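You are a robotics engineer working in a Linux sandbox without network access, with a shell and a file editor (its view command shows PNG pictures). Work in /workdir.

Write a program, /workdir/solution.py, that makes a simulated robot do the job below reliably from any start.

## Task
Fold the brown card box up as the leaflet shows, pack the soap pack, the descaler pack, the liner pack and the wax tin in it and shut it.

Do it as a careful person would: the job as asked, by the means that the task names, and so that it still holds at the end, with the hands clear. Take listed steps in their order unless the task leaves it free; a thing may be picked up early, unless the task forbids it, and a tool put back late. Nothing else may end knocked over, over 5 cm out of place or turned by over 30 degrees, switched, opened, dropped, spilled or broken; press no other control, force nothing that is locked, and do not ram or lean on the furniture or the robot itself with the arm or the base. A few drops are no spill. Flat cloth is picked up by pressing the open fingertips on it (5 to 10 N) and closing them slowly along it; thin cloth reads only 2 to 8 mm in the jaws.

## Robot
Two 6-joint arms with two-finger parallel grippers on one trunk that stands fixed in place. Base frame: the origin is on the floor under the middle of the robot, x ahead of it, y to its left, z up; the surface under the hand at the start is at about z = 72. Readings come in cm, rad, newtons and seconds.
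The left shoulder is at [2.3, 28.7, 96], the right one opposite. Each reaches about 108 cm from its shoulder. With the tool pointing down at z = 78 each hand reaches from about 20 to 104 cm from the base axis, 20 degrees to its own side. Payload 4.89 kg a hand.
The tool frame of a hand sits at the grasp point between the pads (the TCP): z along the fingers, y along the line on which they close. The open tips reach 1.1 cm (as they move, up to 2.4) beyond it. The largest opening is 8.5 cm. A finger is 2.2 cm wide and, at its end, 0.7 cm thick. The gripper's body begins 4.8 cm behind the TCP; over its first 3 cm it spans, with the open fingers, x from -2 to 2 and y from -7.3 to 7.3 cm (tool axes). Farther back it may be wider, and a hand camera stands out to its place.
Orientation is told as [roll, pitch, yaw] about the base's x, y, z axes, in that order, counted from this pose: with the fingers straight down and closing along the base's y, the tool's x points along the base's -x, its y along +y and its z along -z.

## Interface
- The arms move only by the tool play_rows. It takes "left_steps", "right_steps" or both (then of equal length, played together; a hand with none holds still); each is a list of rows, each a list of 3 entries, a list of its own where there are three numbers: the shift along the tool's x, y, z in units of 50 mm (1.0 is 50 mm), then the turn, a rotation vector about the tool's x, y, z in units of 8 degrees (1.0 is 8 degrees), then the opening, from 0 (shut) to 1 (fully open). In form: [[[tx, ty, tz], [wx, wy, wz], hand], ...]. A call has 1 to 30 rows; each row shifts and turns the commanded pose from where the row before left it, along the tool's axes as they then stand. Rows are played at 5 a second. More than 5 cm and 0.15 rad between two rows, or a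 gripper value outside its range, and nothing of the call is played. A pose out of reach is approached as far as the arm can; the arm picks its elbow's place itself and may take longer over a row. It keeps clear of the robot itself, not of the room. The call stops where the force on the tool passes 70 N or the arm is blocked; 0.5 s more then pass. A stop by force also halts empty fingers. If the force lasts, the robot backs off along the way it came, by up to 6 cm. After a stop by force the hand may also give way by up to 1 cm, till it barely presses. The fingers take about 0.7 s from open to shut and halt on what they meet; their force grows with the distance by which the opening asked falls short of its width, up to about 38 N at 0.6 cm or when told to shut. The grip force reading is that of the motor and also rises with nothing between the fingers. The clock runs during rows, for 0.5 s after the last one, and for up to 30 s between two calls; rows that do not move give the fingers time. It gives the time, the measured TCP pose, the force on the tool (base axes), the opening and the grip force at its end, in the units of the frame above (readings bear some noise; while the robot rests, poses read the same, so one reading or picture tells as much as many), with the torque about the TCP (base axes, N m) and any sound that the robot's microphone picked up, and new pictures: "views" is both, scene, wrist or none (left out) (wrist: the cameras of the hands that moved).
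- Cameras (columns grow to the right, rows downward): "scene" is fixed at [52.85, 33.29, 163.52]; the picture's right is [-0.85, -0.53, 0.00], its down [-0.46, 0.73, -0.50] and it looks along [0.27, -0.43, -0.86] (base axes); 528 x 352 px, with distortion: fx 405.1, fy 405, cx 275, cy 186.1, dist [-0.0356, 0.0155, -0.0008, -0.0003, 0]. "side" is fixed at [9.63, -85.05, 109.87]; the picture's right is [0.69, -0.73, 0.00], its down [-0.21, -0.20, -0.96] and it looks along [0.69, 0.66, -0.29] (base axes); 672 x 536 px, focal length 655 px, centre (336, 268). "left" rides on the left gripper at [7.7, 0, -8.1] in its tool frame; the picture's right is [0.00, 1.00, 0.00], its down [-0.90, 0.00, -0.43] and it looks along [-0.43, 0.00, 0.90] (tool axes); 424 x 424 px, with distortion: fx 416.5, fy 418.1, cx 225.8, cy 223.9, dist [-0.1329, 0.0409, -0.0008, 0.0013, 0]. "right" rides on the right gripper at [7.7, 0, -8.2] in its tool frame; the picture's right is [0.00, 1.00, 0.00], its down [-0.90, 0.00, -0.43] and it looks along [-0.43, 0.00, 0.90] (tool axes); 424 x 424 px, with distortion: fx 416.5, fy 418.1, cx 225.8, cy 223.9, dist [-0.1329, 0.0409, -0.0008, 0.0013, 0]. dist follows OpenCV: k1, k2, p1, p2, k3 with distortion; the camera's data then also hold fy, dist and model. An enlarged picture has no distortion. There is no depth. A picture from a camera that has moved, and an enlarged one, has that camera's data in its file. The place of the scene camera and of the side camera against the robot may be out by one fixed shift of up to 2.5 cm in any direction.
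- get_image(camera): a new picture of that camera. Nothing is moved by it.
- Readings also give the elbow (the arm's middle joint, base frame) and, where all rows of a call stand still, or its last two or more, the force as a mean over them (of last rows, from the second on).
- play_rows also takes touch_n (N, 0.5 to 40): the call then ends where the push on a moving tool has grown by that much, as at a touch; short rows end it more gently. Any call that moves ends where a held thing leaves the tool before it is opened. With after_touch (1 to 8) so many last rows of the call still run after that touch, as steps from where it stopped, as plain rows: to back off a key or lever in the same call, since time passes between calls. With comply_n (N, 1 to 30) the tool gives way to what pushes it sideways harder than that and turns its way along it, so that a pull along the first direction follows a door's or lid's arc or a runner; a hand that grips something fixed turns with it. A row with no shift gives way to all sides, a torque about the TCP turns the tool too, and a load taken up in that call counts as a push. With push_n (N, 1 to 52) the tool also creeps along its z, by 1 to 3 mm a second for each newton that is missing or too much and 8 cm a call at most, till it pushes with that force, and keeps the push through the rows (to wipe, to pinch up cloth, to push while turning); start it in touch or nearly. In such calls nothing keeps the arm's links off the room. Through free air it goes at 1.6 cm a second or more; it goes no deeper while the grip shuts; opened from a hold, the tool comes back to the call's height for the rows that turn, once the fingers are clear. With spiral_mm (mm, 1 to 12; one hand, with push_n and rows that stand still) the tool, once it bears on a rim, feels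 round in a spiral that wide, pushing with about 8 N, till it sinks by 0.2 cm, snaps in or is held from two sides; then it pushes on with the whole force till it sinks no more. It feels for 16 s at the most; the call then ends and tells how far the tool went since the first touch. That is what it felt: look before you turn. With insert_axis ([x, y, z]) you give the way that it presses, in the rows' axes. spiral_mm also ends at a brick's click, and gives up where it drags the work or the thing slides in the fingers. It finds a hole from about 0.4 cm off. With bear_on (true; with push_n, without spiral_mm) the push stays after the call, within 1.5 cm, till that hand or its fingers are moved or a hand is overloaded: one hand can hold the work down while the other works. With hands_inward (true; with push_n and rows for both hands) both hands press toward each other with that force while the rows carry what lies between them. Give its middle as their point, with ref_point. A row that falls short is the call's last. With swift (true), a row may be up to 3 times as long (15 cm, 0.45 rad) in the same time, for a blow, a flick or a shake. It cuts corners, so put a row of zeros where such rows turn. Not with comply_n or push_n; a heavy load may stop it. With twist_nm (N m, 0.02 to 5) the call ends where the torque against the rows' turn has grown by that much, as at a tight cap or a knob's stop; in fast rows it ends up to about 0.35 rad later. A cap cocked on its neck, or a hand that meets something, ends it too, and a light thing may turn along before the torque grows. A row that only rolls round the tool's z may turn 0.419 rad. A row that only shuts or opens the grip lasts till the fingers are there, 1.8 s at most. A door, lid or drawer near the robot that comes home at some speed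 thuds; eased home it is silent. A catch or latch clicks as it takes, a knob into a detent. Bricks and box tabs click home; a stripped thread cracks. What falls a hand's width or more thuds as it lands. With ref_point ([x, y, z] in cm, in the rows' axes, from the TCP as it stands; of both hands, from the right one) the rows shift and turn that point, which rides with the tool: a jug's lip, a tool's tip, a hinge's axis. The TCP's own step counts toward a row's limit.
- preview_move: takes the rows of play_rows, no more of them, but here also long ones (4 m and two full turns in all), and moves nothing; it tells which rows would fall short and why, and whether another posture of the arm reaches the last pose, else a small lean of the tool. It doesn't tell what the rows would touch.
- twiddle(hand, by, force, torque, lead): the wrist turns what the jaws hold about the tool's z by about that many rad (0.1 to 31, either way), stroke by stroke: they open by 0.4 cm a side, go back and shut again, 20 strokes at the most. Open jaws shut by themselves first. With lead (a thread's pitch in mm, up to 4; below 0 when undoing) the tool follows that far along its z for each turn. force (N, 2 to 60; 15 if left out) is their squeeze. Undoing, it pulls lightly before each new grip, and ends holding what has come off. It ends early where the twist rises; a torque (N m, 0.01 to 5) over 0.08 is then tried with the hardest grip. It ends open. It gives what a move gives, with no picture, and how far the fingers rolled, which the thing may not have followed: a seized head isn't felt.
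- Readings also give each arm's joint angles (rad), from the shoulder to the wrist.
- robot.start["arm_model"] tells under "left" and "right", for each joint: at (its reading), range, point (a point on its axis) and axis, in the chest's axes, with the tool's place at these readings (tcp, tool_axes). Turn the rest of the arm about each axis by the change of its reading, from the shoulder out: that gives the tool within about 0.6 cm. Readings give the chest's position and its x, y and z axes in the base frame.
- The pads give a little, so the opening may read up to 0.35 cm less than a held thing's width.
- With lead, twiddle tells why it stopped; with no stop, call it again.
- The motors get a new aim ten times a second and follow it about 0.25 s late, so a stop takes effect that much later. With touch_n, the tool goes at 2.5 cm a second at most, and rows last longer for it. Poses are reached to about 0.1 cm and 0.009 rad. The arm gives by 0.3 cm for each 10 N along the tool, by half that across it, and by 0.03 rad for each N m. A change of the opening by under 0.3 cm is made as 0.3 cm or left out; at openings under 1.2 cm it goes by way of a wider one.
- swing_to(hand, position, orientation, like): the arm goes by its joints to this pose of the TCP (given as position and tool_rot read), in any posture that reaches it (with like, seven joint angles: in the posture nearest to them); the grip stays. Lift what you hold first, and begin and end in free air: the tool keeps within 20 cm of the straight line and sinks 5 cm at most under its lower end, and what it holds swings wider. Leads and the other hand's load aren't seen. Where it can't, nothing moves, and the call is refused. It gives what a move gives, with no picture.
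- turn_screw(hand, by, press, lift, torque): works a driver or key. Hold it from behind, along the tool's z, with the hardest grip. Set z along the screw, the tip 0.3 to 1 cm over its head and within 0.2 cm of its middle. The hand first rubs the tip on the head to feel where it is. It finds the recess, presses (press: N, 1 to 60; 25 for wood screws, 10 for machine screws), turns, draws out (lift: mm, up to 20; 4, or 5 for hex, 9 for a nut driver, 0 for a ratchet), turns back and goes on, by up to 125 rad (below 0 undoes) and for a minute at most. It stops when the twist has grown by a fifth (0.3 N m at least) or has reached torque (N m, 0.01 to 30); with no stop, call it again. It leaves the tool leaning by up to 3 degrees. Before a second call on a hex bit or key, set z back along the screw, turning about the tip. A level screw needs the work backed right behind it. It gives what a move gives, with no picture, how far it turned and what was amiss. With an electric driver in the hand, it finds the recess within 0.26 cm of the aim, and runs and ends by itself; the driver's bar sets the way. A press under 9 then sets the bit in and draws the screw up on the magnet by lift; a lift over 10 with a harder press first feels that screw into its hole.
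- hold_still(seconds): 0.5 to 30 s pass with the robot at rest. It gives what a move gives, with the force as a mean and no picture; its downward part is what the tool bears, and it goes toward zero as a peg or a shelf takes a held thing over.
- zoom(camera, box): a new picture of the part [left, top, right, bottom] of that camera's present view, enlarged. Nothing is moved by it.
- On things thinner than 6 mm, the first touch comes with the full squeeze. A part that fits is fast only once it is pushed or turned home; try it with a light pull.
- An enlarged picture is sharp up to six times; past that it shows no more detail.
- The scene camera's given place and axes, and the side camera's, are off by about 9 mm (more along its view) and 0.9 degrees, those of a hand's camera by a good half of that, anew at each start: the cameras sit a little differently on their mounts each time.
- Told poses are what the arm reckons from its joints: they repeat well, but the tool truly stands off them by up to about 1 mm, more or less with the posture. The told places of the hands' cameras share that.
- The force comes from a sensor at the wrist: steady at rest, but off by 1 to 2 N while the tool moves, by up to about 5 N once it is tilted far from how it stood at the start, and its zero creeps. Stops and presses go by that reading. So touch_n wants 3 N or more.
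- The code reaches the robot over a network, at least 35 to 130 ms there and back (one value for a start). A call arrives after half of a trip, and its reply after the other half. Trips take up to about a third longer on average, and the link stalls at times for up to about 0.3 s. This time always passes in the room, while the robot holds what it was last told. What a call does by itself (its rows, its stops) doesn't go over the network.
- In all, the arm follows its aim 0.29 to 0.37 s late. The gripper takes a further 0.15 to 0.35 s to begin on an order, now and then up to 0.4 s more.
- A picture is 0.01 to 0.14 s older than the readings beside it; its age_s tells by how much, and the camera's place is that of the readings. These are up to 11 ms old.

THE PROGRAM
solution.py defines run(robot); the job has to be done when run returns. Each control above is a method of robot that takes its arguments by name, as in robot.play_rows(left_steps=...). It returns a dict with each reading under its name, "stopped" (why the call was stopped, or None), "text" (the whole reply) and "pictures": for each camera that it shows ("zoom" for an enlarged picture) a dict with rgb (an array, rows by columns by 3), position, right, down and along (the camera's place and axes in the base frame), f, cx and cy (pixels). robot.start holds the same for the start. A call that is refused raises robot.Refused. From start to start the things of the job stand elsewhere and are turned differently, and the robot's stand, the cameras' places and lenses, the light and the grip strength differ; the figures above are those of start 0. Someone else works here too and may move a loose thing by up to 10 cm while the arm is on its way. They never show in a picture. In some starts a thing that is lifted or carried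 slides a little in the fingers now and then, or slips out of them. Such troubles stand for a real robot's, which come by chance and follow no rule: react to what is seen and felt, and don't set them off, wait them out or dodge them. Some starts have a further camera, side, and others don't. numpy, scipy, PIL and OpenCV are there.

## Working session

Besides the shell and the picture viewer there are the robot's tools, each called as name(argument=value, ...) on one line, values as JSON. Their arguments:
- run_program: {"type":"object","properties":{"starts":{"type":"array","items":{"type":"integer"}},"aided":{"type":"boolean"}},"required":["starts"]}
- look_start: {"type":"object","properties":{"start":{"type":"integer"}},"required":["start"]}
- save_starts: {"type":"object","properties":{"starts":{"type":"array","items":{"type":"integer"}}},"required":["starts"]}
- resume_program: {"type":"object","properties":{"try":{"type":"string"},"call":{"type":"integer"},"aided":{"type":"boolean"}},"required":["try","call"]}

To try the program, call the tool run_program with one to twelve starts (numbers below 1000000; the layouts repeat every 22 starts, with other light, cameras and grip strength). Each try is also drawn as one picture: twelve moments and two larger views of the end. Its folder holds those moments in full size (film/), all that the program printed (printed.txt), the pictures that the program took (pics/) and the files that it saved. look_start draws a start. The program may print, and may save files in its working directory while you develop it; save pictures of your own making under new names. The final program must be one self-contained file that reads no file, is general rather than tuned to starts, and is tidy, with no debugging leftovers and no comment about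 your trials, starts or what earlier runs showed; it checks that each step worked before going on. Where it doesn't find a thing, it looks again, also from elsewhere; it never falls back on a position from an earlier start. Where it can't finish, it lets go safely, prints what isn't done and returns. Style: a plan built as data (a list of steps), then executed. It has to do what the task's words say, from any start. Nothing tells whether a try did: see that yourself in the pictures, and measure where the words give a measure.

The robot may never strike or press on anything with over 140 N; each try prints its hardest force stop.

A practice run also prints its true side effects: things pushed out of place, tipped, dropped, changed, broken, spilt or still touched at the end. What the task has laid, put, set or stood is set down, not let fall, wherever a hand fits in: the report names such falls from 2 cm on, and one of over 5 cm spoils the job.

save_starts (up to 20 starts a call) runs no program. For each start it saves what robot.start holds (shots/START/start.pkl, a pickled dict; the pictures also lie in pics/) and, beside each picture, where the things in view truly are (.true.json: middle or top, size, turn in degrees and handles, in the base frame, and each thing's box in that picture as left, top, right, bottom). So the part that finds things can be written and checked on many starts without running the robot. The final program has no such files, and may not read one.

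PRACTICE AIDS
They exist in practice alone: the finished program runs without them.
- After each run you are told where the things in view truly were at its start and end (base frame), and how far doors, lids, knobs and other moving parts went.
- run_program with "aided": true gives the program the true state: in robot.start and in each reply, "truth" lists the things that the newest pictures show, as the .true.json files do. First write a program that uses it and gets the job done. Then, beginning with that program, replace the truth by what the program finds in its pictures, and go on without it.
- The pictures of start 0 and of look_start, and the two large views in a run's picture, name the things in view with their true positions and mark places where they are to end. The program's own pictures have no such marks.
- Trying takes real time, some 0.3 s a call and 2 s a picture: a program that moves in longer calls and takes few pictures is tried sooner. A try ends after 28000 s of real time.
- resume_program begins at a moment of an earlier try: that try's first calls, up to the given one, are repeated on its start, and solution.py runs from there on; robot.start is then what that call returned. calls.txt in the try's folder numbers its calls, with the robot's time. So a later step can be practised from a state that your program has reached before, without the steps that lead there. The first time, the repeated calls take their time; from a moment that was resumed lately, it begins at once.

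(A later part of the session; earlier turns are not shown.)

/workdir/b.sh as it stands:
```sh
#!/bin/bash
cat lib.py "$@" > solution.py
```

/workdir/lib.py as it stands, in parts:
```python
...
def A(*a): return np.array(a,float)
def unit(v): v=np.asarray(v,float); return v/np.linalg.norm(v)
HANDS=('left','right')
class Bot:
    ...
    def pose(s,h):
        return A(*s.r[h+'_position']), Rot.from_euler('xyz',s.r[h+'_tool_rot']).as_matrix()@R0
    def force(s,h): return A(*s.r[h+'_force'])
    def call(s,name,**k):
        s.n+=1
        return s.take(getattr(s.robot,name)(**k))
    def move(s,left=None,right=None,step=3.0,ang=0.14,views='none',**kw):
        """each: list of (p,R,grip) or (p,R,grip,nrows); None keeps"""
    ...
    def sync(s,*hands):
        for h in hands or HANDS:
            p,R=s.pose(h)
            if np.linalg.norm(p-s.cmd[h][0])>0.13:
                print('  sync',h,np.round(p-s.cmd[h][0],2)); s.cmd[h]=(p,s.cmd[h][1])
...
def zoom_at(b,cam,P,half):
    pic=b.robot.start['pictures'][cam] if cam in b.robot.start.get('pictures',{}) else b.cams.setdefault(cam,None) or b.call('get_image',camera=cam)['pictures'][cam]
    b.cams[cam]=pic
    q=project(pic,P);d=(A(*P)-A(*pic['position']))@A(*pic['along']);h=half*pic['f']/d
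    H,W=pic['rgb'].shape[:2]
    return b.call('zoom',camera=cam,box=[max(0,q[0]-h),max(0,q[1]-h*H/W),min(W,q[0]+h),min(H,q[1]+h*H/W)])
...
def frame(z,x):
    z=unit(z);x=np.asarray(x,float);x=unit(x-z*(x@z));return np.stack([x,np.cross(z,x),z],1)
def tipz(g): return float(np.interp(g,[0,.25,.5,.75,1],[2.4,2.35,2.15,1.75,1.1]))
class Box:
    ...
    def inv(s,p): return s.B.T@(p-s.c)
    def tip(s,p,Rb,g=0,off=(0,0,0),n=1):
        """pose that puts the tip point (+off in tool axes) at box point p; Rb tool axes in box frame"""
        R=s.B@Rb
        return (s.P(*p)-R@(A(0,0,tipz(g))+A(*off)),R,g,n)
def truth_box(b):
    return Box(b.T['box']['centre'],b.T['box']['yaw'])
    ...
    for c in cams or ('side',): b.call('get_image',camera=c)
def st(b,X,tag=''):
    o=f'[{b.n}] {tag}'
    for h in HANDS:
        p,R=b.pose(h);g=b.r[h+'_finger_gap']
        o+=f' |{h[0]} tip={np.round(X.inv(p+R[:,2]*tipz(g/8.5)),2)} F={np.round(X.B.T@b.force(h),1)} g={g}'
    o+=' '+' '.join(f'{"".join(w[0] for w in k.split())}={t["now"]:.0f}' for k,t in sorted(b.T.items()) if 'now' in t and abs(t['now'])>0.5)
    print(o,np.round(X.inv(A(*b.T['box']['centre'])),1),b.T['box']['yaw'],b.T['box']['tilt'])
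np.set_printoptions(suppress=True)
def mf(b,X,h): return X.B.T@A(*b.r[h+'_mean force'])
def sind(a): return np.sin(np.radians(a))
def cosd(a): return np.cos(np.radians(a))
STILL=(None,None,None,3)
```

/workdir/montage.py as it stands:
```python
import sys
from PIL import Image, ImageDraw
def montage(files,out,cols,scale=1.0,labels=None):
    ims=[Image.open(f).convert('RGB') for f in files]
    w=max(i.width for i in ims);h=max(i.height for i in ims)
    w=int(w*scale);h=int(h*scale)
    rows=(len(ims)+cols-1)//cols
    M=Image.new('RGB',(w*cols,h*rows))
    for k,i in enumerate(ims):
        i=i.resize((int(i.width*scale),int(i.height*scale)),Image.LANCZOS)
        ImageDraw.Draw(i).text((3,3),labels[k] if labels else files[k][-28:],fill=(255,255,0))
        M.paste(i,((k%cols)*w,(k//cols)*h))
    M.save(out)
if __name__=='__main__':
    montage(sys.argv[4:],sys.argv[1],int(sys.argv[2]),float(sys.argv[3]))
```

```bash
cd /workdir
cat > ops.py <<'E'
def tilt(dirv,deg,cam=1):
    """fingers leaning so that the wrist lies toward dirv (box frame); camera below (1) or above (-1)"""
    d=unit([dirv[0],dirv[1],0]);return frame(-d*sind(deg)-A(0,0,cosd(deg)),d*cam)
def rise(b,X,*hands,z=14):
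    w={}
    for h in hands:
        p,R=b.cmd[h];w[h]=(A(p[0],p[1],max(p[2],72+z+2.4)),R,None)
    b.move(**w)
def other(h): return 'left' if h=='right' else 'right'
def hold(b,X,h,u,v,dirv,deg=25,depth=1.5,zfrom=12,cam=1):
    R=tilt(dirv,deg,cam);z0=.3+1.1*sind(deg)
    b.move(**{h:[X.tip((u,v,zfrom),R),X.tip((u,v,z0+.6),R),STILL]});b.sync(h)
    b.move(**{h:X.tip((u,v,z0-depth),R)},step=.4)
def seen(b):
    b.call('get_image',camera='left');b.call('get_image',camera='right')
def side(b,X,h,s,v,cam=1,N=22,dbg=False):
    o=other(h);R=frame([0,0,-1],[0,cam,0]);off=(0,-.65*s*cam,0)
    P=lambda r,z,n=1:X.tip((s*r,v,z),R,0,off,n)
    b.move(**{h:[P(14.5,12),P(14.5,1),STILL]});b.sync(h)
    b.move(**{h:P(14.3,-.15)},step=.4)
    r=12.6;p0=b.cmd[o][0];out=X.B@A(s,0,0)
    b.move(**{h:[P(r,-.15,5),STILL],o:[(p0+.4*out,None,None)]},step=.4)
    for i in range(3):
        e=N-s*mf(b,X,h)[0]
        if dbg: st(b,X,'pre')
        if abs(e)<2.5: break
        r-=e/25*.7;p0=p0+out*e/25*.5
        b.move(**{h:[P(r,-.15,2),STILL],o:[(p0+.4*out,None,None)]},step=.4)
    w=[P(r-5.1*(1-cosd(a))-.2*a/35,5.1*sind(a)) for a in range(5,36,5)]
    if dbg:
        for q in w: b.move(**{h:q},views='wrist');st(b,X,'up')
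    else: b.move(**{h:w},step=.6)
    b.move(**{h:[P(9.5,3),STILL],o:[(p0,None,None)]},step=.5,views='wrist');st(b,X,'lift')
    w=[P(8.75,3.3)]+[P(8.4+3.5*cosd(c)+.15*sind(c),.15+3.5*sind(c)-.15*cosd(c)) for c in np.linspace(90,153,6)]
    b.move(**{h:w+[STILL]},step=.6,views='wrist');st(b,X,'over')
    b.move(**{h:[P(7,4),P(9,6.5),P(12,12)]},step=1.5,views='wrist');st(b,X,'rel')
def ear(b,X,h,s,e,cam,pinch=True):
    R=frame([0,0,-1],[0,cam,0])
    P=lambda ui,a,z,g=1:X.tip((s*(ui+4.26*g),e*(8.02+a),z),R,g)
    b.move(**{h:[P(12.3,4.6,12),P(12.3,4.6,2.2),STILL]});b.sync(h)
    b.move(**{h:[P(8.5,4.6,2.2),P(6,2.8,2.2),P(5.2,0,2.2),P(5.2,-2,2.2),P(6,-3.5,2.2),STILL]},step=.8,views='wrist');st(b,X,'ear')
    b.move(**{h:[X.tip((s*9.2,e*4.5,2.0),R,.6),X.tip((s*9.2,e*4.5,2.0),R,.3,n=2),X.tip((s*9.2,e*4.5,2.0),R,0,n=6)]},step=.8,views='wrist');st(b,X,'pinch')
    b.move(**{h:[X.tip((s*9.2,e*4.5,2.0),R,.3,n=4),X.tip((s*9.2,e*4.5,12),R,.3)]},step=2,views='wrist');st(b,X,'rel')
E
cat > e1.py <<'E'
def run(robot):
    b=Bot(robot);X=truth_box(b)
    hold(b,X,'left',-6.5,-3,(0,-1),deg=32,depth=2.5)
    side(b,X,'right',1,-3,dbg=True)
    rise(b,X,'left');seen(b);X=truth_box(b)
    h='right';R=frame([0,0,-1],[0,1,0])
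    b.move(right=[X.tip((9,3,12),R,.6),X.tip((9,3,1.5),R,.6),X.tip((8.5,3,1.5),R,0,n=6)],views='wrist');st(b,X,'pinch')
    Y=Box((60,-10),180)
    b.move(right=Y.tip((8.5,3,1.5),R,0),step=1.5,ang=.05,views='wrist');st(b,Y,'moved')
    b.move(right=[Y.tip((8.5,3,1.5),R,.5,n=5),Y.tip((8.5,3,12),R,.5)],views='wrist');st(b,Y,'rel')
    X=truth_box(b)
    hold(b,X,'left',3,-3,(0,-1),deg=32,depth=2.5)
    side(b,X,'right',-1,-3)
    rise(b,X,'left');seen(b);X=truth_box(b)
E
./b.sh ops.py e1.py
```

```text
(no output)
```

run_program(starts=[5], aided=true)

```text
start 5: the program ran to its end; ended at 75 s after 35 calls; force stops 1, the hardest at 70 N; side effects: none; picture: runs/020_start5/film.png
truly, at the start (base frame, cm): brown card box middle [74.7, -9.5, 72.1], turned 164.0 degrees; soap pack middle [77.5, 20.5, 73.0], turned -8.0 degrees; brown card box inside top [74.7, -9.6, 72.3], turned 164.0 degrees; descaler pack middle [76.7, 40.3, 72.9], turned 112.0 degrees; liner pack middle [92.8, 26.4, 73.0], turned -61.0 degrees; wax tin middle [63.1, 17.7, 72.9], turned -90.0 degrees; brown card box right side middle [64.0, -6.5, 72.1], turned to 0.0 degrees (shut 90.0, open 0.0); brown card box right back ear middle [61.1, -16.9, 72.1], turned to 0.0 degrees (shut 90.0, open 0.0); brown card box right front ear middle [67.0, 4.1, 72.1], turned to -0.0 degrees (shut 90.0, open 0.0); lift rod middle [73.5, 54.7, 82.8], turned -90.0 degrees; brown card box back wall middle [71.8, -20.0, 72.1], turned to -0.0 degrees (shut 90.0, open 0.0); brown card box right lid wing middle [59.2, -27.5, 72.1], turned to 0.0 degrees (shut 90.0, open 0.0); yellow tray middle [54.6, 57.0, 73.4], turned -90.0 degrees; brown card box front wall middle [77.7, 1.0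, 72.1], turned to -0.0 degrees (shut 90.0, open 0.0); brown card box wall top middle [78.4, 3.7, 72.1], turned to -0.0 degrees (shut 90.0, open 0.0); brown card box lid middle [69.0, -29.9, 72.1], turned to 0.0 degrees (shut 90.0, open 0.0)
truly, at the end (base frame, cm): brown card box middle [60.3, -10.0, 72.1], turned 180.0 degrees; soap pack middle [77.5, 20.5, 73.0], turned -8.0 degrees; brown card box inside top [60.3, -10.1, 72.3], turned 180.0 degrees; descaler pack middle [76.7, 40.3, 72.9], turned 112.0 degrees; liner pack middle [92.8, 26.4, 73.0], turned -61.0 degrees; wax tin middle [63.1, 17.7, 72.9], turned -90.0 degrees; brown card box left side middle [70.4, -10.0, 74.1], turned to 53.5 degrees (shut 90.0, open 0.0); brown card box left front ear middle [70.4, 1.0, 74.1], turned to 0.3 degrees (shut 90.0, open 0.0); brown card box right side middle [51.0, -9.9, 74.5], turned to 74.6 degrees (shut 90.0, open 0.0); brown card box left back ear middle [70.4, -20.8, 74.1], turned to 0.0 degrees (shut 90.0, open 0.0); brown card box right front ear middle [50.7, 1.0, 74.4], turned to -5.1 degrees (shut 90.0, open 0.0); brown card box front wall middle [60.3, 0.9, 72.2], turned to 0.1 degrees (shut 90.0, open 0.0); brown card box wall top middle [60.3, 3.7, 72.2], turned to 0.0 degrees (shut 90.0, open 0.0); brown card box inner wall middle [60.3, 6.5, 72.2], turned to 0.0 degrees (shut 90.0, open 0.0); brown card box right back ear middle [50.7, -20.8, 74.4], turned to -5.1 degrees (shut 90.0, open 0.0); brown card box back wall middle [60.3, -20.8, 72.2], turned to 0.0 degrees (shut 90.0, open 0.0)
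truly, parts that move: brown card box right side turns from 90 (shut) to 0 (open) degrees: 0 at the start, 0 to 143.4 on the way, 74.6 at the end; brown card box right back ear turns from 90 (shut) to 0 (open) degrees: 0 at the start, -19 to 0 on the way, -5.1 at the end; brown card box right front ear turns from 90 (shut) to 0 (open) degrees: -0 at the start, -19 to -0 on the way, -5.1 at the end; brown card box back wall turns from 90 (shut) to 0 (open) degrees: -0 at the start, -0.7 to 0.1 on the way, 0 at the end; brown card box right lid wing turns from 90 (shut) to 0 (open) degrees: 0 at the start, 0 to 0 on the way, 0 at the end; brown card box front wall turns from 90 (shut) to 0 (open) degrees: -0 at the start, -0 to 0.1 on the way, 0.1 at the end; brown card box wall top turns from 90 (shut) to 0 (open) degrees: -0 at the start, -0 to -0 on the way, 0 at the end; brown card box lid turns from 90 (shut) to 0 (open) degrees: 0 at the start, 0 to 0 on the way, -0 at the end
] F=[-3.5  3.1 39.1] g=0.0 |r tip=[13.73 -3.02  0.58] F=[19.6  0.1  0. ] g=0.0 rs=8 [-0.2 -0.1  0.1] 164.0 0
[9] up |l tip=[-6.65 -3.09  0.86] F=[-4.   3.3 39. ] g=0.0 |r tip=[13.64 -2.99  1.03] F=[19.6 -0.4  0.1] g=0.0 rs=13 [-0.2 -0.1  0.1] 164.0 0
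[10] up |l tip=[-6.66 -3.09  0.86] F=[-4.5  3.  38.6] g=0.0 |r tip=[13.5  -2.99  1.46] F=[20.7  1.   1.5] g=0.0 rs=18 [-0.2 -0.1  0.1] 165.0 0
[11] up |l tip=[-6.67 -3.1   0.86] F=[-4.7  2.9 38.6] g=0.0 |r tip=[13.27 -2.99  2.02] F=[20.8  0.5  4.1] g=0.0 rs=25 [-0.2 -0.1  0.1] 165.0 0
[12] up |l tip=[-6.68 -3.1   0.86] F=[-5.   2.9 38.3] g=0.0 |r tip=[12.89 -2.99  2.65] F=[19.3  1.   6.8] g=0.0 rs=34 [-0.2 -0.1  0.1] 165.0 0
[13] up |l tip=[-6.68 -3.1   0.86] F=[-5.3  2.9 38.2] g=0.0 |r tip=[12.58 -3.    3.06] F=[18.8  3.1  9.4] g=0.0 rs=40 [-0.2 -0.1  0.1] 165.0 0
[14] lift |l tip=[-6.72 -3.09  0.86] F=[ 3.2  0.7 39.5] g=0.0 |r tip=[10.22 -3.07  4.32] F=[11.5  4.4 30.4] g=0.0 rs=76 [-0.2 -0.1  0.1] 165.0 0
[15] over |l tip=[-6.74 -3.09  0.86] F=[ 4.9  0.7 40.8] g=0.0 |r tip=[ 6.11 -3.01  2.23] F=[7.1 2.9 9.4] g=0.0 rbe=-19 rfe=-19 rs=143 [-0.2 -0.1  0.1] 165.0 0
[16] rel |l tip=[-6.74 -3.1   0.86] F=[ 6.1  0.5 41.2] g=0.0 |r tip=[12.64 -3.04 11.95] F=[ 0.1 -0.1 -0.2] g=0.0 rbe=-5 rfe=-5 rs=75 [-0.2 -0.1  0.1] 165.0 0
[20] pinch |l tip=[-6.39 -2.98 14.35] F=[-1.  -0.4 -2.8] g=0.0 |r tip=[8.54 2.99 1.4 ] F=[-0.1  0.1 -0.6] g=0.28 rbe=-5 rfe=-5 rs=89 [-0.1 -0.1  0.3] 165.0 1
[21] moved |l tip=[-21.74  -1.71  14.35] F=[-0.9 -0.  -2.5] g=0.0 |r tip=[8.51 2.99 1.46] F=[-0.2 -0.2 -0.5] g=0.28 bw=-1 rbe=-5 rfe=-5 rs=89 [-0.1 -0.1  0.4] 180.0 1
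[22] rel |l tip=[-21.73  -1.71  14.35] F=[-0.9  0.1 -2.7] g=0.0 |r tip=[ 8.49  3.01 11.94] F=[ 0.  -0.1 -0.2] g=4.28 rbe=-5 rfe=-5 rs=75 [-0.2 -0.1  0.2] 180.0 0
[30] lift |l tip=[ 2.87 -3.01  0.83] F=[13.  -3.7 55.1] g=0.0 |r tip=[-10.99  -3.02   4.38] F=[-15.    3.   24.5] g=0.0 ls=68 rbe=-5 rfe=-5 rs=75 [-0.1  0.1  0.1] 180.0 0
  NOTE 31 ['stops so far: 1, the hardest at 70 N']
  stopped: row 8 (right hand): the force on the tool passed its limit 
[31] over |l tip=[ 2.8  -3.02  0.95] F=[ 2.  -1.4  3.7] g=0.0 |r tip=[-8.55 -3.02  4.36] F=[-1.9 -0.6  3.6] g=0.0 ls=102 rbe=-5 rfe=-5 rs=75 [-0.1  0.1  0.1] 180.0 0
  NOTE 32 ['stops so far: 1, the hardest at 70 N']
[32] rel |l tip=[ 2.75 -3.    0.94] F=[ 0.8 -0.6  2.6] g=0.0 |r tip=[-12.54  -2.94  11.87] F=[-0.1 -0.2 -0.5] g=0.0 ls=54 rbe=-5 rfe=-5 rs=75 [-0.1  0.1  0.1] 180.0 0
  NOTE 33 ['stops so far: 1, the hardest at 70 N']
```

```bash
cd /workdir
python3 - <<'E'
import re
s=open('/workdir/ops.py').read()
a=s.index("    w=[P(r-5.1*(1-cosd(a))");e=s.index("def ear(")
s=s[:a]+'''    ov=13.4-r
    w=[P(8.4+5.0*cosd(a)-ov*(cosd(a)+.25*sind(a)),5.1*sind(a)-.8*(sind(a)-.25*cosd(a))*min(1,a/15)) for a in range(5,66,5)]
    b.move(**{h:w[:8]},step=.6,views='wrist');st(b,X,'up')
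    b.move(**{h:w[8:],o:[(p0,None,None)]*5},step=.6,views='wrist');st(b,X,'up')
    b.move(**{h:[P(11.5,5.5),P(14.3,4),P(14.3,1.0)]},step=1.2,views='wrist');st(b,X,'rel')
    w=[P(13,1),P(11.3,2),P(8.75,3.3)]+[P(8.4+3.5*cosd(c)+.15*sind(c),.15+3.5*sind(c)-.15*cosd(c)) for c in np.linspace(90,153,6)]
    b.move(**{h:w+[STILL]},step=.6,views='wrist');st(b,X,'over')
    b.move(**{h:[P(7,4),P(9,6.5),P(12,12)]},step=1.5,views='wrist');st(b,X,'rel')
'''+s[e:]
open('/workdir/ops.py','w').write(s)
E
cat > e1.py <<'E'
def run(robot):
    b=Bot(robot);seen(b);X=truth_box(b)
    hold(b,X,'left',3,-3,(0,-1),deg=32,depth=2.2)
    side(b,X,'right',-1,-3)
    rise(b,X,'left');seen(b);X=truth_box(b)
    hold(b,X,'left',0,-6,(0,-1),depth=1)
    ear(b,X,'right',1,1,1)
    ear(b,X,'right',-1,1,1)
    zoom_at(b,'side',X.P(0,0,3),20)
    rise(b,X,'left','right');seen(b);X=truth_box(b)
    b.move(left=X.tip((8,-13,14),frame([0,0,-1],[0,-1,0]),1))
    hold(b,X,'right',0,11,(0,1),depth=1)
    ear(b,X,'left',1,-1,-1)
    ear(b,X,'left',-1,-1,-1)
    rise(b,X,'left','right');seen(b);X=truth_box(b)
    zoom_at(b,'side',X.P(0,0,3),20)
E
./b.sh ops.py e1.py; grep -n . runs/020_start5/calls.txt | sed -n 20,24p
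```

```text
20:20 40.6 s play_rows
21:21 43.4 s play_rows
22:22 46.6 s play_rows
23:23 50.5 s play_rows
24:24 52.9 s play_rows
```

resume_program(try="020_start5", call=22, aided=true)

```text
start 5: the program ran to its end; ended at 157 s after 45 calls; force stops 0; side effects: none; picture: runs/021_start5/film.png
truly, at the start (base frame, cm): brown card box middle [74.7, -9.5, 72.1], turned 164.0 degrees; soap pack middle [77.5, 20.5, 73.0], turned -8.0 degrees; brown card box inside top [74.7, -9.6, 72.3], turned 164.0 degrees; descaler pack middle [76.7, 40.3, 72.9], turned 112.0 degrees; liner pack middle [92.8, 26.4, 73.0], turned -61.0 degrees; wax tin middle [63.1, 17.7, 72.9], turned -90.0 degrees; brown card box right side middle [64.0, -6.5, 72.1], turned to 0.0 degrees (shut 90.0, open 0.0); brown card box right back ear middle [61.1, -16.9, 72.1], turned to 0.0 degrees (shut 90.0, open 0.0); brown card box right front ear middle [67.0, 4.1, 72.1], turned to -0.0 degrees (shut 90.0, open 0.0); lift rod middle [73.5, 54.7, 82.8], turned -90.0 degrees; brown card box back wall middle [71.8, -20.0, 72.1], turned to -0.0 degrees (shut 90.0, open 0.0); brown card box right lid wing middle [59.2, -27.5, 72.1], turned to 0.0 degrees (shut 90.0, open 0.0); yellow tray middle [54.6, 57.0, 73.4], turned -90.0 degrees; brown card box front wall middle [77.7, 1.0, 72.1], turned to -0.0 degrees (shut 90.0, open 0.0); brown card box wall top middle [78.4, 3.7, 72.1], turned to -0.0 degrees (shut 90.0, open 0.0); brown card box lid middle [69.0, -29.9, 72.1], turned to 0.0 degrees (shut 90.0, open 0.0)
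truly, at the end (base frame, cm): brown card box middle [61.0, -9.9, 72.2], turned -179.0 degrees; soap pack middle [77.5, 20.5, 73.0], turned -8.0 degrees; brown card box inside top [61.0, -10.1, 72.3], turned -179.0 degrees; descaler pack middle [76.7, 40.3, 72.9], turned 112.0 degrees; liner pack middle [92.8, 26.4, 73.0], turned -61.0 degrees; wax tin middle [63.1, 17.7, 72.9], turned -90.0 degrees; brown card box left front ear middle [67.5, -2.2, 75.3], turned to 97.1 degrees (shut 90.0, open 0.0); brown card box left side middle [70.3, -9.8, 74.5], turned to 74.5 degrees (shut 90.0, open 0.0); brown card box right back ear middle [54.5, -17.8, 75.2], turned to 95.7 degrees (shut 90.0, open 0.0); brown card box left back ear middle [67.8, -17.6, 75.2], turned to 96.6 degrees (shut 90.0, open 0.0); brown card box back wall middle [61.2, -20.8, 72.1], turned to -0.0 degrees (shut 90.0, open 0.0); brown card box lid middle [61.3, -31.2, 72.1], turned to 0.0 degrees (shut 90.0, open 0.0); brown card box front wall middle [60.9, 0.9, 72.2], turned to 0.1 degrees (shut 90.0, open 0.0); brown card box right front ear middle [54.5, -2.2, 75.3], turned to 95.7 degrees (shut 90.0, open 0.0); brown card box wall top middle [60.9, 3.7, 72.2], turned to -0.0 degrees (shut 90.0, open 0.0); brown card box right side middle [51.7, -10.0, 74.5], turned to 74.9 degrees (shut 90.0, open 0.0)
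truly, parts that move: brown card box right side turns from 90 (shut) to 0 (open) degrees: 0 at the start, 0 to 143.4 on the way, 74.9 at the end; brown card box right back ear turns from 90 (shut) to 0 (open) degrees: 0 at the start, -19 to 172 on the way, 95.7 at the end; brown card box right front ear turns from 90 (shut) to 0 (open) degrees: -0 at the start, -19 to 172 on the way, 95.7 at the end; brown card box back wall turns from 90 (shut) to 0 (open) degrees: -0 at the start, -0.7 to 0.2 on the way, -0 at the end; brown card box right lid wing turns from 90 (shut) to 0 (open) degrees: 0 at the start, 0 to 0 on the way, 0 at the end; brown card box front wall turns from 90 (shut) to 0 (open) degrees: -0 at the start, -0.1 to 0.1 on the way, 0.1 at the end; brown card box wall top turns from 90 (shut) to 0 (open) degrees: -0 at the start, -0 to -0 on the way, -0 at the end; brown card box lid turns from 90 (shut) to 0 (open) degrees: 0 at the start, 0 to 0.2 on the way, 0 at the end
    2.37] F=[-8.2  0.5  7.2] g=0.0 lbe=-16 lfe=-16 ls=142 rbe=-5 rfe=-5 rs=75 [-0.1  0.1  0.1] 180.0 0
[12] rel |l tip=[ 2.88 -2.95  0.85] F=[ 8.6 -4.2 47.8] g=0.0 |r tip=[-12.76  -2.98  11.95] F=[-0.1 -0.1 -0.2] g=0.0 lbe=-3 lfe=-3 ls=74 rbe=-5 rfe=-5 rs=75 [-0.1  0.1  0.1] 180.0 0
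[19] ear |l tip=[-0.07 -5.96  0.76] F=[ 5.2 -1.6 19.7] g=0.0 |r tip=[10.25  4.51  2.22] F=[-0.8  0.5 -0.2] g=8.53 lbe=-3 lfe=-3 ls=74 rbe=146 rfe=-5 rs=72 [0.  0.  0.1] 180.0 0
[20] pinch |l tip=[-0.04 -5.94  0.76] F=[ 6.5 -1.3 20.3] g=0.0 |r tip=[8.86 4.47 2.04] F=[-8.7 -3.4 -0.4] g=0.97 lbe=-3 lfe=-3 ls=74 rbe=172 rfe=-5 rs=89 [0.4 0.1 0.2] 179.0 0
[21] rel |l tip=[-0.05 -5.93  0.76] F=[ 5.6 -1.5 19.2] g=0.0 |r tip=[ 9.13  4.53 12.04] F=[ 0.1  0.3 -0.4] g=2.52 lbe=-3 lfe=-3 ls=74 rbe=96 rfe=-5 rs=75 [0.4 0.1 0.1] 179.0 0
[23] ear |l tip=[-0.07 -5.93  0.76] F=[ 5.3 -0.9 19.5] g=0.0 |r tip=[-10.33   4.48   2.12] F=[0.8 0.6 0.1] g=8.53 lbe=152 lfe=-3 ls=71 rbe=96 rfe=-5 rs=75 [0.4 0.1 0.1] 179.0 0
[24] pinch |l tip=[-0.33 -5.9   0.76] F=[-2.5  0.5 17.2] g=0.0 |r tip=[-8.96  4.26  1.96] F=[ 7.5 -2.6  0.8] g=0.99 lbe=172 lfe=-3 ls=88 rbe=96 rfe=-5 rs=75 [-0.5  0.2  0.1] -179.0 0
[25] rel |l tip=[-0.33 -5.9   0.76] F=[-2.3  0.5 17.3] g=0.0 |r tip=[-9.28  4.44 11.98] F=[ 0.1  0.  -0.6] g=2.56 lbe=97 lfe=-3 ls=74 rbe=96 rfe=-5 rs=75 [-0.5  0.2  0.1] -179.0 0
  sync right [0.06 0.08 0.1 ]
[35] ear |l tip=[10.25 -4.54  2.23] F=[-0.4 -0.7 -0.2] g=8.53 |r tip=[ 0.01 10.97  0.69] F=[ 6.2 -1.7 23.2] g=0.0 lbe=97 lfe=-3 ls=74 rbe=96 rfe=147 rs=72 [0.  0.  0.1] -179.0 0
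[36] pinch |l tip=[ 8.85 -4.37  2.04] F=[-8.1  4.5 -0.2] g=0.97 |r tip=[ 0.05 10.92  0.69] F=[ 7.9 -3.  23.7] g=0.0 lbe=97 lfe=-3 ls=74 rbe=96 rfe=172 rs=89 [ 0.4 -0.   0.2] -177.0 0
[37] rel |l tip=[ 9.27 -4.55 12.03] F=[-0.1 -0.6 -0.1] g=2.52 |r tip=[ 0.05 10.92  0.69] F=[ 7.1 -2.7 23. ] g=0.0 lbe=97 lfe=-3 ls=74 rbe=96 rfe=96 rs=75 [ 0.4 -0.   0.2] -177.0 0
  sync left [ 0.   -0.09  0.13]
[39] ear |l tip=[-10.34  -4.57   2.13] F=[ 0.3 -0.6 -0.1] g=8.53 |r tip=[ 0.04 10.92  0.69] F=[ 7.  -2.7 23.3] g=0.0 lbe=97 lfe=152 ls=71 rbe=96 rfe=96 rs=75 [ 0.4 -0.   0.1] -177.0 0
[40] pinch |l tip=[-8.93 -4.35  1.98] F=[6.6 4.5 2.3] g=0.97 |r tip=[-0.21 10.99  0.69] F=[-0.7 -2.8 20.6] g=0.0 lbe=97 lfe=172 ls=89 rbe=96 rfe=96 rs=75 [-0.4 -0.1  0.1] -179.0 0
[41] rel |l tip=[-9.22 -4.52 11.99] F=[-0.3 -0.4  0. ] g=2.52 |r tip=[-0.21 11.    0.68] F=[ 0.1 -2.4 21.3] g=0.0 lbe=97 lfe=97 ls=74 rbe=96 rfe=96 rs=75 [-0.4 -0.1  0.1] -179.0 0
```

```bash
cd /workdir; tail -3 runs/021_start5/calls.txt; head -12 runs/021_start5/printed.txt | cut -c1-220; python3 montage.py v/a.png 2 1 runs/021_start5/pics/*zoom.png
```

```text
65 157.0 s get_image
66 157.1 s get_image
67 157.2 s zoom
  sync right [-0.08  0.07 -0.14]
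[8] up |l tip=[ 2.9  -2.97  0.84] F=[21.4 -5.1 50.5] g=0.0 |r tip=[-12.62  -3.     3.38] F=[-12.9  -0.3   5.6] g=0.0 ls=45 rbe=-5 rfe=-5 rs=75 [-0.1  0.1  0.1] 180.0 0
[9] up |l tip=[ 2.9  -2.97  0.85] F=[ 9.2 -4.7 47.9] g=0.0 |r tip=[-11.05  -3.     4.49] F=[-8.1 -0.7  8.5] g=0.0 ls=68 rbe=-5 rfe=-5 rs=75 [-0.1  0.1  0.1] 180.0 0
[10] rel |l tip=[ 2.89 -2.96  0.85] F=[ 9.1 -4.6 47.8] g=0.0 |r tip=[-14.95  -3.01   0.99] F=[-0.6  0.1  0. ] g=0.0 ls=32 rbe=-5 rfe=-5 rs=75 [-0.1  0.1  0.1] 180.0 0
[11] over |l tip=[ 2.88 -2.95  0.85] F=[ 8.9 -4.4 47.9] g=0.0 |r tip=[-6.39 -3.    2.37] F=[-8.2  0.5  7.2] g=0.0 lbe=-16 lfe=-16 ls=142 rbe=-5 rfe=-5 rs=75 [-0.1  0.1  0.1] 180.0 0
[12] rel |l tip=[ 2.88 -2.95  0.85] F=[ 8.6 -4.2 47.8] g=0.0 |r tip=[-12.76  -2.98  11.95] F=[-0.1 -0.1 -0.2] g=0.0 lbe=-3 lfe=-3 ls=74 rbe=-5 rfe=-5 rs=75 [-0.1  0.1  0.1] 180.0 0
[19] ear |l tip=[-0.07 -5.96  0.76] F=[ 5.2 -1.6 19.7] g=0.0 |r tip=[10.25  4.51  2.22] F=[-0.8  0.5 -0.2] g=8.53 lbe=-3 lfe=-3 ls=74 rbe=146 rfe=-5 rs=72 [0.  0.  0.1] 180.0 0
[20] pinch |l tip=[-0.04 -5.94  0.76] F=[ 6.5 -1.3 20.3] g=0.0 |r tip=[8.86 4.47 2.04] F=[-8.7 -3.4 -0.4] g=0.97 lbe=-3 lfe=-3 ls=74 rbe=172 rfe=-5 rs=89 [0.4 0.1 0.2] 179.0 0
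[21] rel |l tip=[-0.05 -5.93  0.76] F=[ 5.6 -1.5 19.2] g=0.0 |r tip=[ 9.13  4.53 12.04] F=[ 0.1  0.3 -0.4] g=2.52 lbe=-3 lfe=-3 ls=74 rbe=96 rfe=-5 rs=75 [0.4 0.1 0.1] 179.0 0
[23] ear |l tip=[-0.07 -5.93  0.76] F=[ 5.3 -0.9 19.5] g=0.0 |r tip=[-10.33   4.48   2.12] F=[0.8 0.6 0.1] g=8.53 lbe=152 lfe=-3 ls=71 rbe=96 rfe=-5 rs=75 [0.4 0.1 0.1] 179.0 0
[24] pinch |l tip=[-0.33 -5.9   0.76] F=[-2.5  0.5 17.2] g=0.0 |r tip=[-8.96  4.26  1.96] F=[ 7.5 -2.6  0.8] g=0.99 lbe=172 lfe=-3 ls=88 rbe=96 rfe=-5 rs=75 [-0.5  0.2  0.1] -179.0 0
[25] rel |l tip=[-0.33 -5.9   0.76] F=[-2.3  0.5 17.3] g=0.0 |r tip=[-9.28  4.44 11.98] F=[ 0.1  0.  -0.6] g=2.56 lbe=97 lfe=-3 ls=74 rbe=96 rfe=-5 rs=75 [-0.5  0.2  0.1] -179.0 0
```

View /workdir/v/a.png

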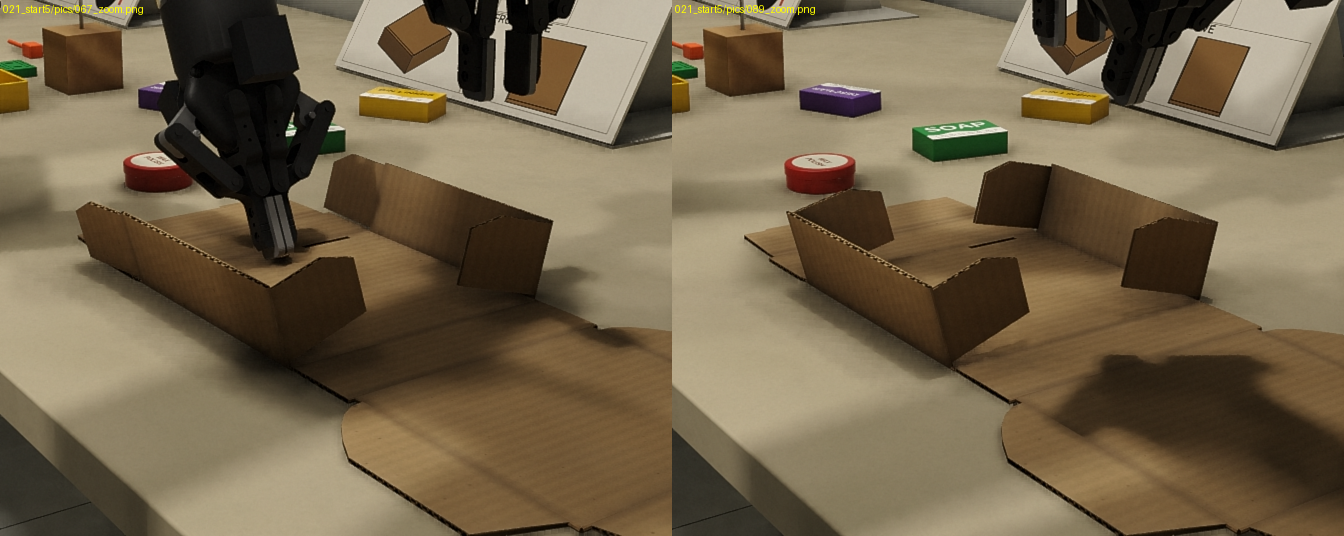

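```bash
cd /workdir; cat >> ops.py <<'E'
def front(b,X,h,u=0,cam=1,N=12):
    o=other(h);R=frame([0,0,-1],[cam,0,0]);sy=np.sign(R[1,1])
    P=lambda v,z,n=1,e=1:X.tip((u,v,z),R,0,(0,.65*sy*e,0),n)
    b.move(**{h:[P(-19.5,12),P(-19.5,1),STILL]});b.sync(h)
    r=18.0
    b.move(**{h:[P(-19.3,-.15),P(-r,-.15,4),STILL]},step=.4)
    for i in range(3):
        e=N+mf(b,X,h)[1];st(b,X,'pre')
        if abs(e)<2: break
        r-=e/22
        b.move(**{h:[P(-r,-.15,2),STILL]},step=.4)
    ov=18.5-r
    w=[P(-8.4-(10.05-ov)*cosd(a),(10.05-.45)*sind(a)+.1*cosd(a)) for a in range(4,61,4)]
    b.move(**{h:w[:7]},step=1,views='wrist');st(b,X,'up')
    b.move(**{h:w[7:]},step=1,views='wrist');st(b,X,'up')
    b.move(**{h:[P(-14.5,9),P(-19,7),P(-19,3.3)]},step=1.2,views='wrist');st(b,X,'rel')
    b.move(**{h:[P(-16.5,4),P(-13,6.5),P(-8.4,8.4)]},step=.8,views='wrist');st(b,X,'90')
    for f in (60,30,0,-20,-40,-55):
        b.move(**{h:[P(-8.1+3.4*cosd(g)-.15*sind(g),5.1+3.4*sind(g)+.15*cosd(g),1,1 if g>0 else 0 if g==0 else -1) for g in (f+15,f)]},step=.8,views='wrist');st(b,X,f'phi {f}')
        if f in (0,-55): zoom_at(b,'side',X.P(0,-6,4),12)
    b.move(**{h:[P(-5,6),P(-9,10),P(-14,12)]},step=1.2,views='wrist');st(b,X,'rel')
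    zoom_at(b,'side',X.P(0,-6,4),12)
E
python3 - <<'E'
s=open('/workdir/lib.py').read()
a=s.index("def st(b,X,tag=''):");e=s.index("np.set_printoptions")
s=s[:a]+'''def st(b,X,tag='',hands=None):
    o=f'[{b.n}] {tag}'
    for h in hands or getattr(b,'watch',HANDS):
        p,R=b.pose(h);g=b.r[h+'_finger_gap']
        o+=f' |{h[0]} {np.round(X.inv(p+R[:,2]*tipz(g/8.5)),1)} F{np.round(X.B.T@b.force(h)).astype(int)} g={g}'
    new={k:t['now'] for k,t in b.T.items() if 'now' in t}
    old=getattr(b,'old',{});b.old=new
    o+=' '+' '.join(f'{"".join(w[0] for w in k.split())}={t:.0f}' for k,t in sorted(new.items()) if abs(t-old.get(k,0))>0.9)
    print(o,np.round(X.inv(A(*b.T['box']['centre'])),1),b.T['box']['yaw'],b.T['box']['tilt'])
'''+s[e:]
open('/workdir/lib.py','w').write(s)
E
cat > e1.py <<'E'
def run(robot):
    b=Bot(robot);seen(b);X=truth_box(b);b.watch=['left']
    b.move(left=X.tip((0,-19,14),frame([0,0,-1],[1,0,0]),0))
    hold(b,X,'right',0,6,(0,1),deg=30,depth=1.5)
    front(b,X,'left')
E
./b.sh ops.py e1.py
```

```text
(no output)
```

resume_program(try="021_start5", call=66, aided=true)

```text
start 5: the program ran to its end; ended at 196 s after 22 calls; force stops 0; side effects: refill box is still touched; picture: runs/022_start5/film.png
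truly, at the start (base frame, cm): brown card box middle [74.7, -9.5, 72.1], turned 164.0 degrees; soap pack middle [77.5, 20.5, 73.0], turned -8.0 degrees; brown card box inside top [74.7, -9.6, 72.3], turned 164.0 degrees; descaler pack middle [76.7, 40.3, 72.9], turned 112.0 degrees; liner pack middle [92.8, 26.4, 73.0], turned -61.0 degrees; wax tin middle [63.1, 17.7, 72.9], turned -90.0 degrees; brown card box right side middle [64.0, -6.5, 72.1], turned to 0.0 degrees (shut 90.0, open 0.0); brown card box right back ear middle [61.1, -16.9, 72.1], turned to 0.0 degrees (shut 90.0, open 0.0); brown card box right front ear middle [67.0, 4.1, 72.1], turned to -0.0 degrees (shut 90.0, open 0.0); lift rod middle [73.5, 54.7, 82.8], turned -90.0 degrees; brown card box back wall middle [71.8, -20.0, 72.1], turned to -0.0 degrees (shut 90.0, open 0.0); brown card box right lid wing middle [59.2, -27.5, 72.1], turned to 0.0 degrees (shut 90.0, open 0.0); yellow tray middle [54.6, 57.0, 73.4], turned -90.0 degrees; brown card box front wall middle [77.7, 1.0, 72.1], turned to -0.0 degrees (shut 90.0, open 0.0); brown card box wall top middle [78.4, 3.7, 72.1], turned to -0.0 degrees (shut 90.0, open 0.0); brown card box lid middle [69.0, -29.9, 72.1], turned to 0.0 degrees (shut 90.0, open 0.0)
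truly, at the end (base frame, cm): brown card box middle [61.2, -10.0, 72.1], turned -179.0 degrees; soap pack middle [77.5, 20.5, 73.0], turned -8.0 degrees; descaler pack middle [76.7, 40.3, 72.9], turned 112.0 degrees; liner pack middle [92.8, 26.4, 73.0], turned -61.0 degrees; wax tin middle [63.1, 17.7, 72.9], turned -90.0 degrees; brown card box back wall middle [61.4, -20.9, 72.2], turned to 0.0 degrees (shut 90.0, open 0.0); brown card box left back ear middle [68.0, -17.6, 75.2], turned to 96.6 degrees (shut 90.0, open 0.0); brown card box right back ear middle [54.7, -17.9, 75.2], turned to 95.7 degrees (shut 90.0, open 0.0); brown card box left side middle [70.5, -9.8, 74.5], turned to 74.5 degrees (shut 90.0, open 0.0); brown card box right side middle [51.9, -10.1, 74.5], turned to 74.9 degrees (shut 90.0, open 0.0); brown card box wall top middle [61.0, 3.7, 72.2], turned to -0.3 degrees (shut 90.0, open 0.0); brown card box inner wall middle [60.9, 6.4, 72.3], turned to -0.6 degrees (shut 90.0, open 0.0); brown card box lid middle [61.6, -31.2, 72.2], turned to -0.0 degrees (shut 90.0, open 0.0); brown card box right front ear middle [54.6, -2.3, 75.3], turned to 95.7 degrees (shut 90.0, open 0.0); brown card box front wall middle [61.0, 0.9, 72.2], turned to 1.0 degrees (shut 90.0, open 0.0); brown card box left front ear middle [67.6, -2.2, 75.3], turned to 97.1 degrees (shut 90.0, open 0.0)
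truly, parts that move: brown card box right side turns from 90 (shut) to 0 (open) degrees: 0 at the start, 0 to 88.8 on the way, 74.9 at the end; brown card box right back ear turns from 90 (shut) to 0 (open) degrees: 0 at the start, -5.1 to 172 on the way, 95.7 at the end; brown card box right front ear turns from 90 (shut) to 0 (open) degrees: -0 at the start, -5.1 to 172 on the way, 95.7 at the end; brown card box back wall turns from 90 (shut) to 0 (open) degrees: -0 at the start, -0.2 to 0.2 on the way, 0 at the end; brown card box right lid wing turns from 90 (shut) to 0 (open) degrees: 0 at the start, 0 to 0 on the way, 0 at the end; brown card box front wall turns from 90 (shut) to 0 (open) degrees: -0 at the start, -0.1 to 14.5 on the way, 1 at the end; brown card box wall top turns from 90 (shut) to 0 (open) degrees: -0 at the start, -0.3 to 14.2 on the way, -0.3 at the end; brown card box lid turns from 90 (shut) to 0 (open) degrees: 0 at the start, -0.1 to 0.2 on the way, -0 at the end
[7] pre |l [  0.  -19.1   0. ] F[  0 -13   4] g=0.0 lbe=97 lfe=97 ls=74 rbe=96 rfe=96 rs=75 [-0.1  0.1  0.1] -179.0 0
[8] up |l [  0.  -17.7   4.7] F[ 0 -7  1] g=0.0 fw=14 iw=13 wt=14 [-0.1  0.1  0.1] -179.0 0
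[9] up |l [  0.  -13.8   8.5] F[0 0 0] g=0.0 fw=1 iw=-1 wt=-0 [-0.1  0.1  0.1] -179.0 0
[10] rel |l [  0.  -19.6   3.4] F[0 0 0] g=0.0  [-0.2  0.1  0.1] -179.0 0
[11] 90 |l [ 0.  -9.   8.5] F[-1  0  0] g=0.0  [-0.2  0.1  0.1] -179.0 0
[12] phi 60 |l [ 0.  -7.2  8.3] F[0 0 0] g=0.0  [-0.2  0.1  0.1] -179.0 0
[13] phi 30 |l [ 0.  -5.8  7.1] F[0 0 0] g=0.0  [-0.2  0.1  0.1] -179.0 0
[14] phi 0 |l [ 0.  -4.7  5.4] F[0 0 0] g=0.0  [-0.2  0.1  0.1] -179.0 0
[17] phi -20 |l [ 0.  -4.2  4.2] F[ 0 -1  0] g=0.0  [-0.2  0.1  0.1] -179.0 0
[18] phi -40 |l [ 0.  -4.8  3.2] F[0 0 0] g=0.0  [-0.2  0.1  0.1] -179.0 0
[19] phi -55 |l [ 0.  -5.4  2.6] F[0 0 0] g=0.0  [-0.2  0.1  0.1] -179.0 0
[21] rel |l [ -0.  -14.6  12.1] F[0 0 0] g=0.0  [-0.2  0.1  0.1] -179.0 0
```

```bash
cd /workdir
python3 - <<'E'
s=open('/workdir/ops.py').read()
s=s[:s.index("def front(")]+'''
def edge_frame(X,d,w,xdir):
    d=A(d[0],d[1],0);lat=A(abs(d[1]),abs(d[0]),0)*w
    R=frame([0,0,-1],xdir);off=(0,-.65*np.sign(R[:,1]@d),0)
    return d,lambda r,z,n=1,e=1:X.tip(lat+d*r+A(0,0,z),R,0,A(*off)*e,n)
def lift_edge(b,X,h,d,w,H,L,xdir,N=22,zfrom=12):
    o=other(h);d,P=edge_frame(X,d,w,xdir);E=H+L
    b.move(**{h:[P(E+1,zfrom),P(E+1,1),STILL]});b.sync(h)
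    b.move(**{h:P(E+.8,-.15)},step=.4)
    r=E-.9;p0=b.cmd[o][0];out=X.B@d
    b.move(**{h:[P(r,-.15,5),STILL],o:[(p0+.4*out,None,None)]},step=.4)
    for i in range(3):
        e=N-mf(b,X,h)@d
        if abs(e)<2.5: break
        r-=e/25*.7;p0=p0+out*e/25*.5
        b.move(**{h:[P(r,-.15,2),STILL],o:[(p0+.4*out,None,None)]},step=.4)
    ov=E-.1-r
    w=[P(H+(L-.1)*cosd(a)-ov*(cosd(a)+.25*sind(a)),L*sind(a)-.8*(sind(a)-.25*cosd(a))*min(1,a/15)) for a in range(5,66,5)]
    b.move(**{h:w[:4]},step=.6,views='wrist');st(b,X,'up')
    b.move(**{h:w[4:8]},step=.6,views='wrist');st(b,X,'up')
    b.move(**{h:w[8:],o:[(p0,None,None)]*5},step=.6,views='wrist');st(b,X,'up')
    b.move(**{h:[P(H+.6*L,L+.4),P(E+.8,L-1),P(E+.8,1.0)]},step=1.2,views='wrist');st(b,X,'rel')
    return P
def crease_front(b,X,h,xdir):
    P=lift_edge(b,X,h,(0,-1),0,13.6,4.9,xdir)
    H=13.5
    b.move(**{h:[P(H+4.5,1),P(H+2.9,1.9),P(H+.35,3.2)]},step=.6,views='wrist');st(b,X,'90')
    b.move(**{h:[P(H+3.3*cosd(c),.5+3.2*sind(c)) for c in np.linspace(90,135,4)]},step=.6,views='wrist');st(b,X,'135')
    b.move(**{h:[P(H+3.3*cosd(c),.5+3.2*sind(c)) for c in np.linspace(150,180,3)]+[STILL]},step=.6,views='wrist');st(b,X,'180')
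    zoom_at(b,'side',X.P(0,-8,4),12)
    b.move(**{h:[P(H-3,3),P(H-1,6.5),P(H+3,9)]},step=1.5,views='wrist');st(b,X,'rel')
    zoom_at(b,'side',X.P(0,-8,4),12)
def crimp(b,X,h,xdir):
    def G(Bv,Bz,t,gap,n=1,cmd=None):
        R=frame([0,sind(t),-cosd(t)],xdir);sy=np.sign(R[1,1])
        p,Rw,g,n=X.tip((0,Bv,Bz),R,gap/8.5,(0,-sy*gap/2,0),n)
        return p,Rw,(gap if cmd is None else cmd)/8.5,n
    b.move(**{h:[G(-17,6,35,8.5),G(-16,.9,35,8.5),STILL]});b.sync(h)
    b.move(**{h:[G(-15,.4,35,8.5),G(-13.4,.4,35,8.5),STILL]},step=.4,views='wrist');st(b,X,'touch')
    for a in (10,20,35):
        b.move(**{h:[G(-8.4-4.9*cosd(a),.3+4.4*sind(a)-.02*a,35+a/4,8.5)]},step=.4,views='wrist');st(b,X,f'lift {a}')
    b.move(**{h:[G(-10.3,2.6,45,8.5),G(-8.45,2.6,45,8.5)]},step=.4,views='wrist');st(b,X,'up')
    zoom_at(b,'side',X.P(0,-8,4),12)
    b.move(**{h:[G(-8.45,2.6-.6*k/8,45,8.5-3.2*k/8,1) for k in range(1,9)]+[STILL]},views='wrist');st(b,X,'shut to 5.3')
    def W(psi):
        k=(90+psi)/2;Aa=A(-8.4+.65*sind(k)+3*cosd(psi)+.15*sind(psi),5.05+.65*cosd(k)-3*sind(psi)+.15*cosd(psi))
        d=Aa-A(-8.55,2);return G(-8.45,2,np.degrees(np.arctan2(d[1],d[0])),np.linalg.norm(d),2)
    for a in (0,30,60):
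        b.move(**{h:[W(a+k) for k in (7.5,15,22.5,30)]+[STILL]},views='wrist');st(b,X,f'psi {a+30}');print(b.r[h+'_gripper_force'])
        zoom_at(b,'side',X.P(0,-8,4),12)
    b.move(**{h:[G(-8.55,2,0,.95,6,0)]},views='wrist');st(b,X,'pinch')
    b.move(**{h:[G(-8.55,2,0,.95,6,4),G(-8.55,12,0,.95,1,4)]},views='wrist');st(b,X,'rel')
    zoom_at(b,'side',X.P(0,-8,4),12)
'''
open('/workdir/ops.py','w').write(s)
E
cat > e1.py <<'E'
def run(robot):
    b=Bot(robot);seen(b);X=truth_box(b);b.watch=['left']
    b.move(left=X.tip((0,-19,14),frame([0,0,-1],[1,0,0]),0))
    hold(b,X,'right',0,6,(0,1),deg=30,depth=2)
    crease_front(b,X,'left',[1,0,0])
    crimp(b,X,'left',[1,0,0])
    rise(b,X,'right');seen(b)
E
./b.sh ops.py e1.py
```

```text
(no output)
```

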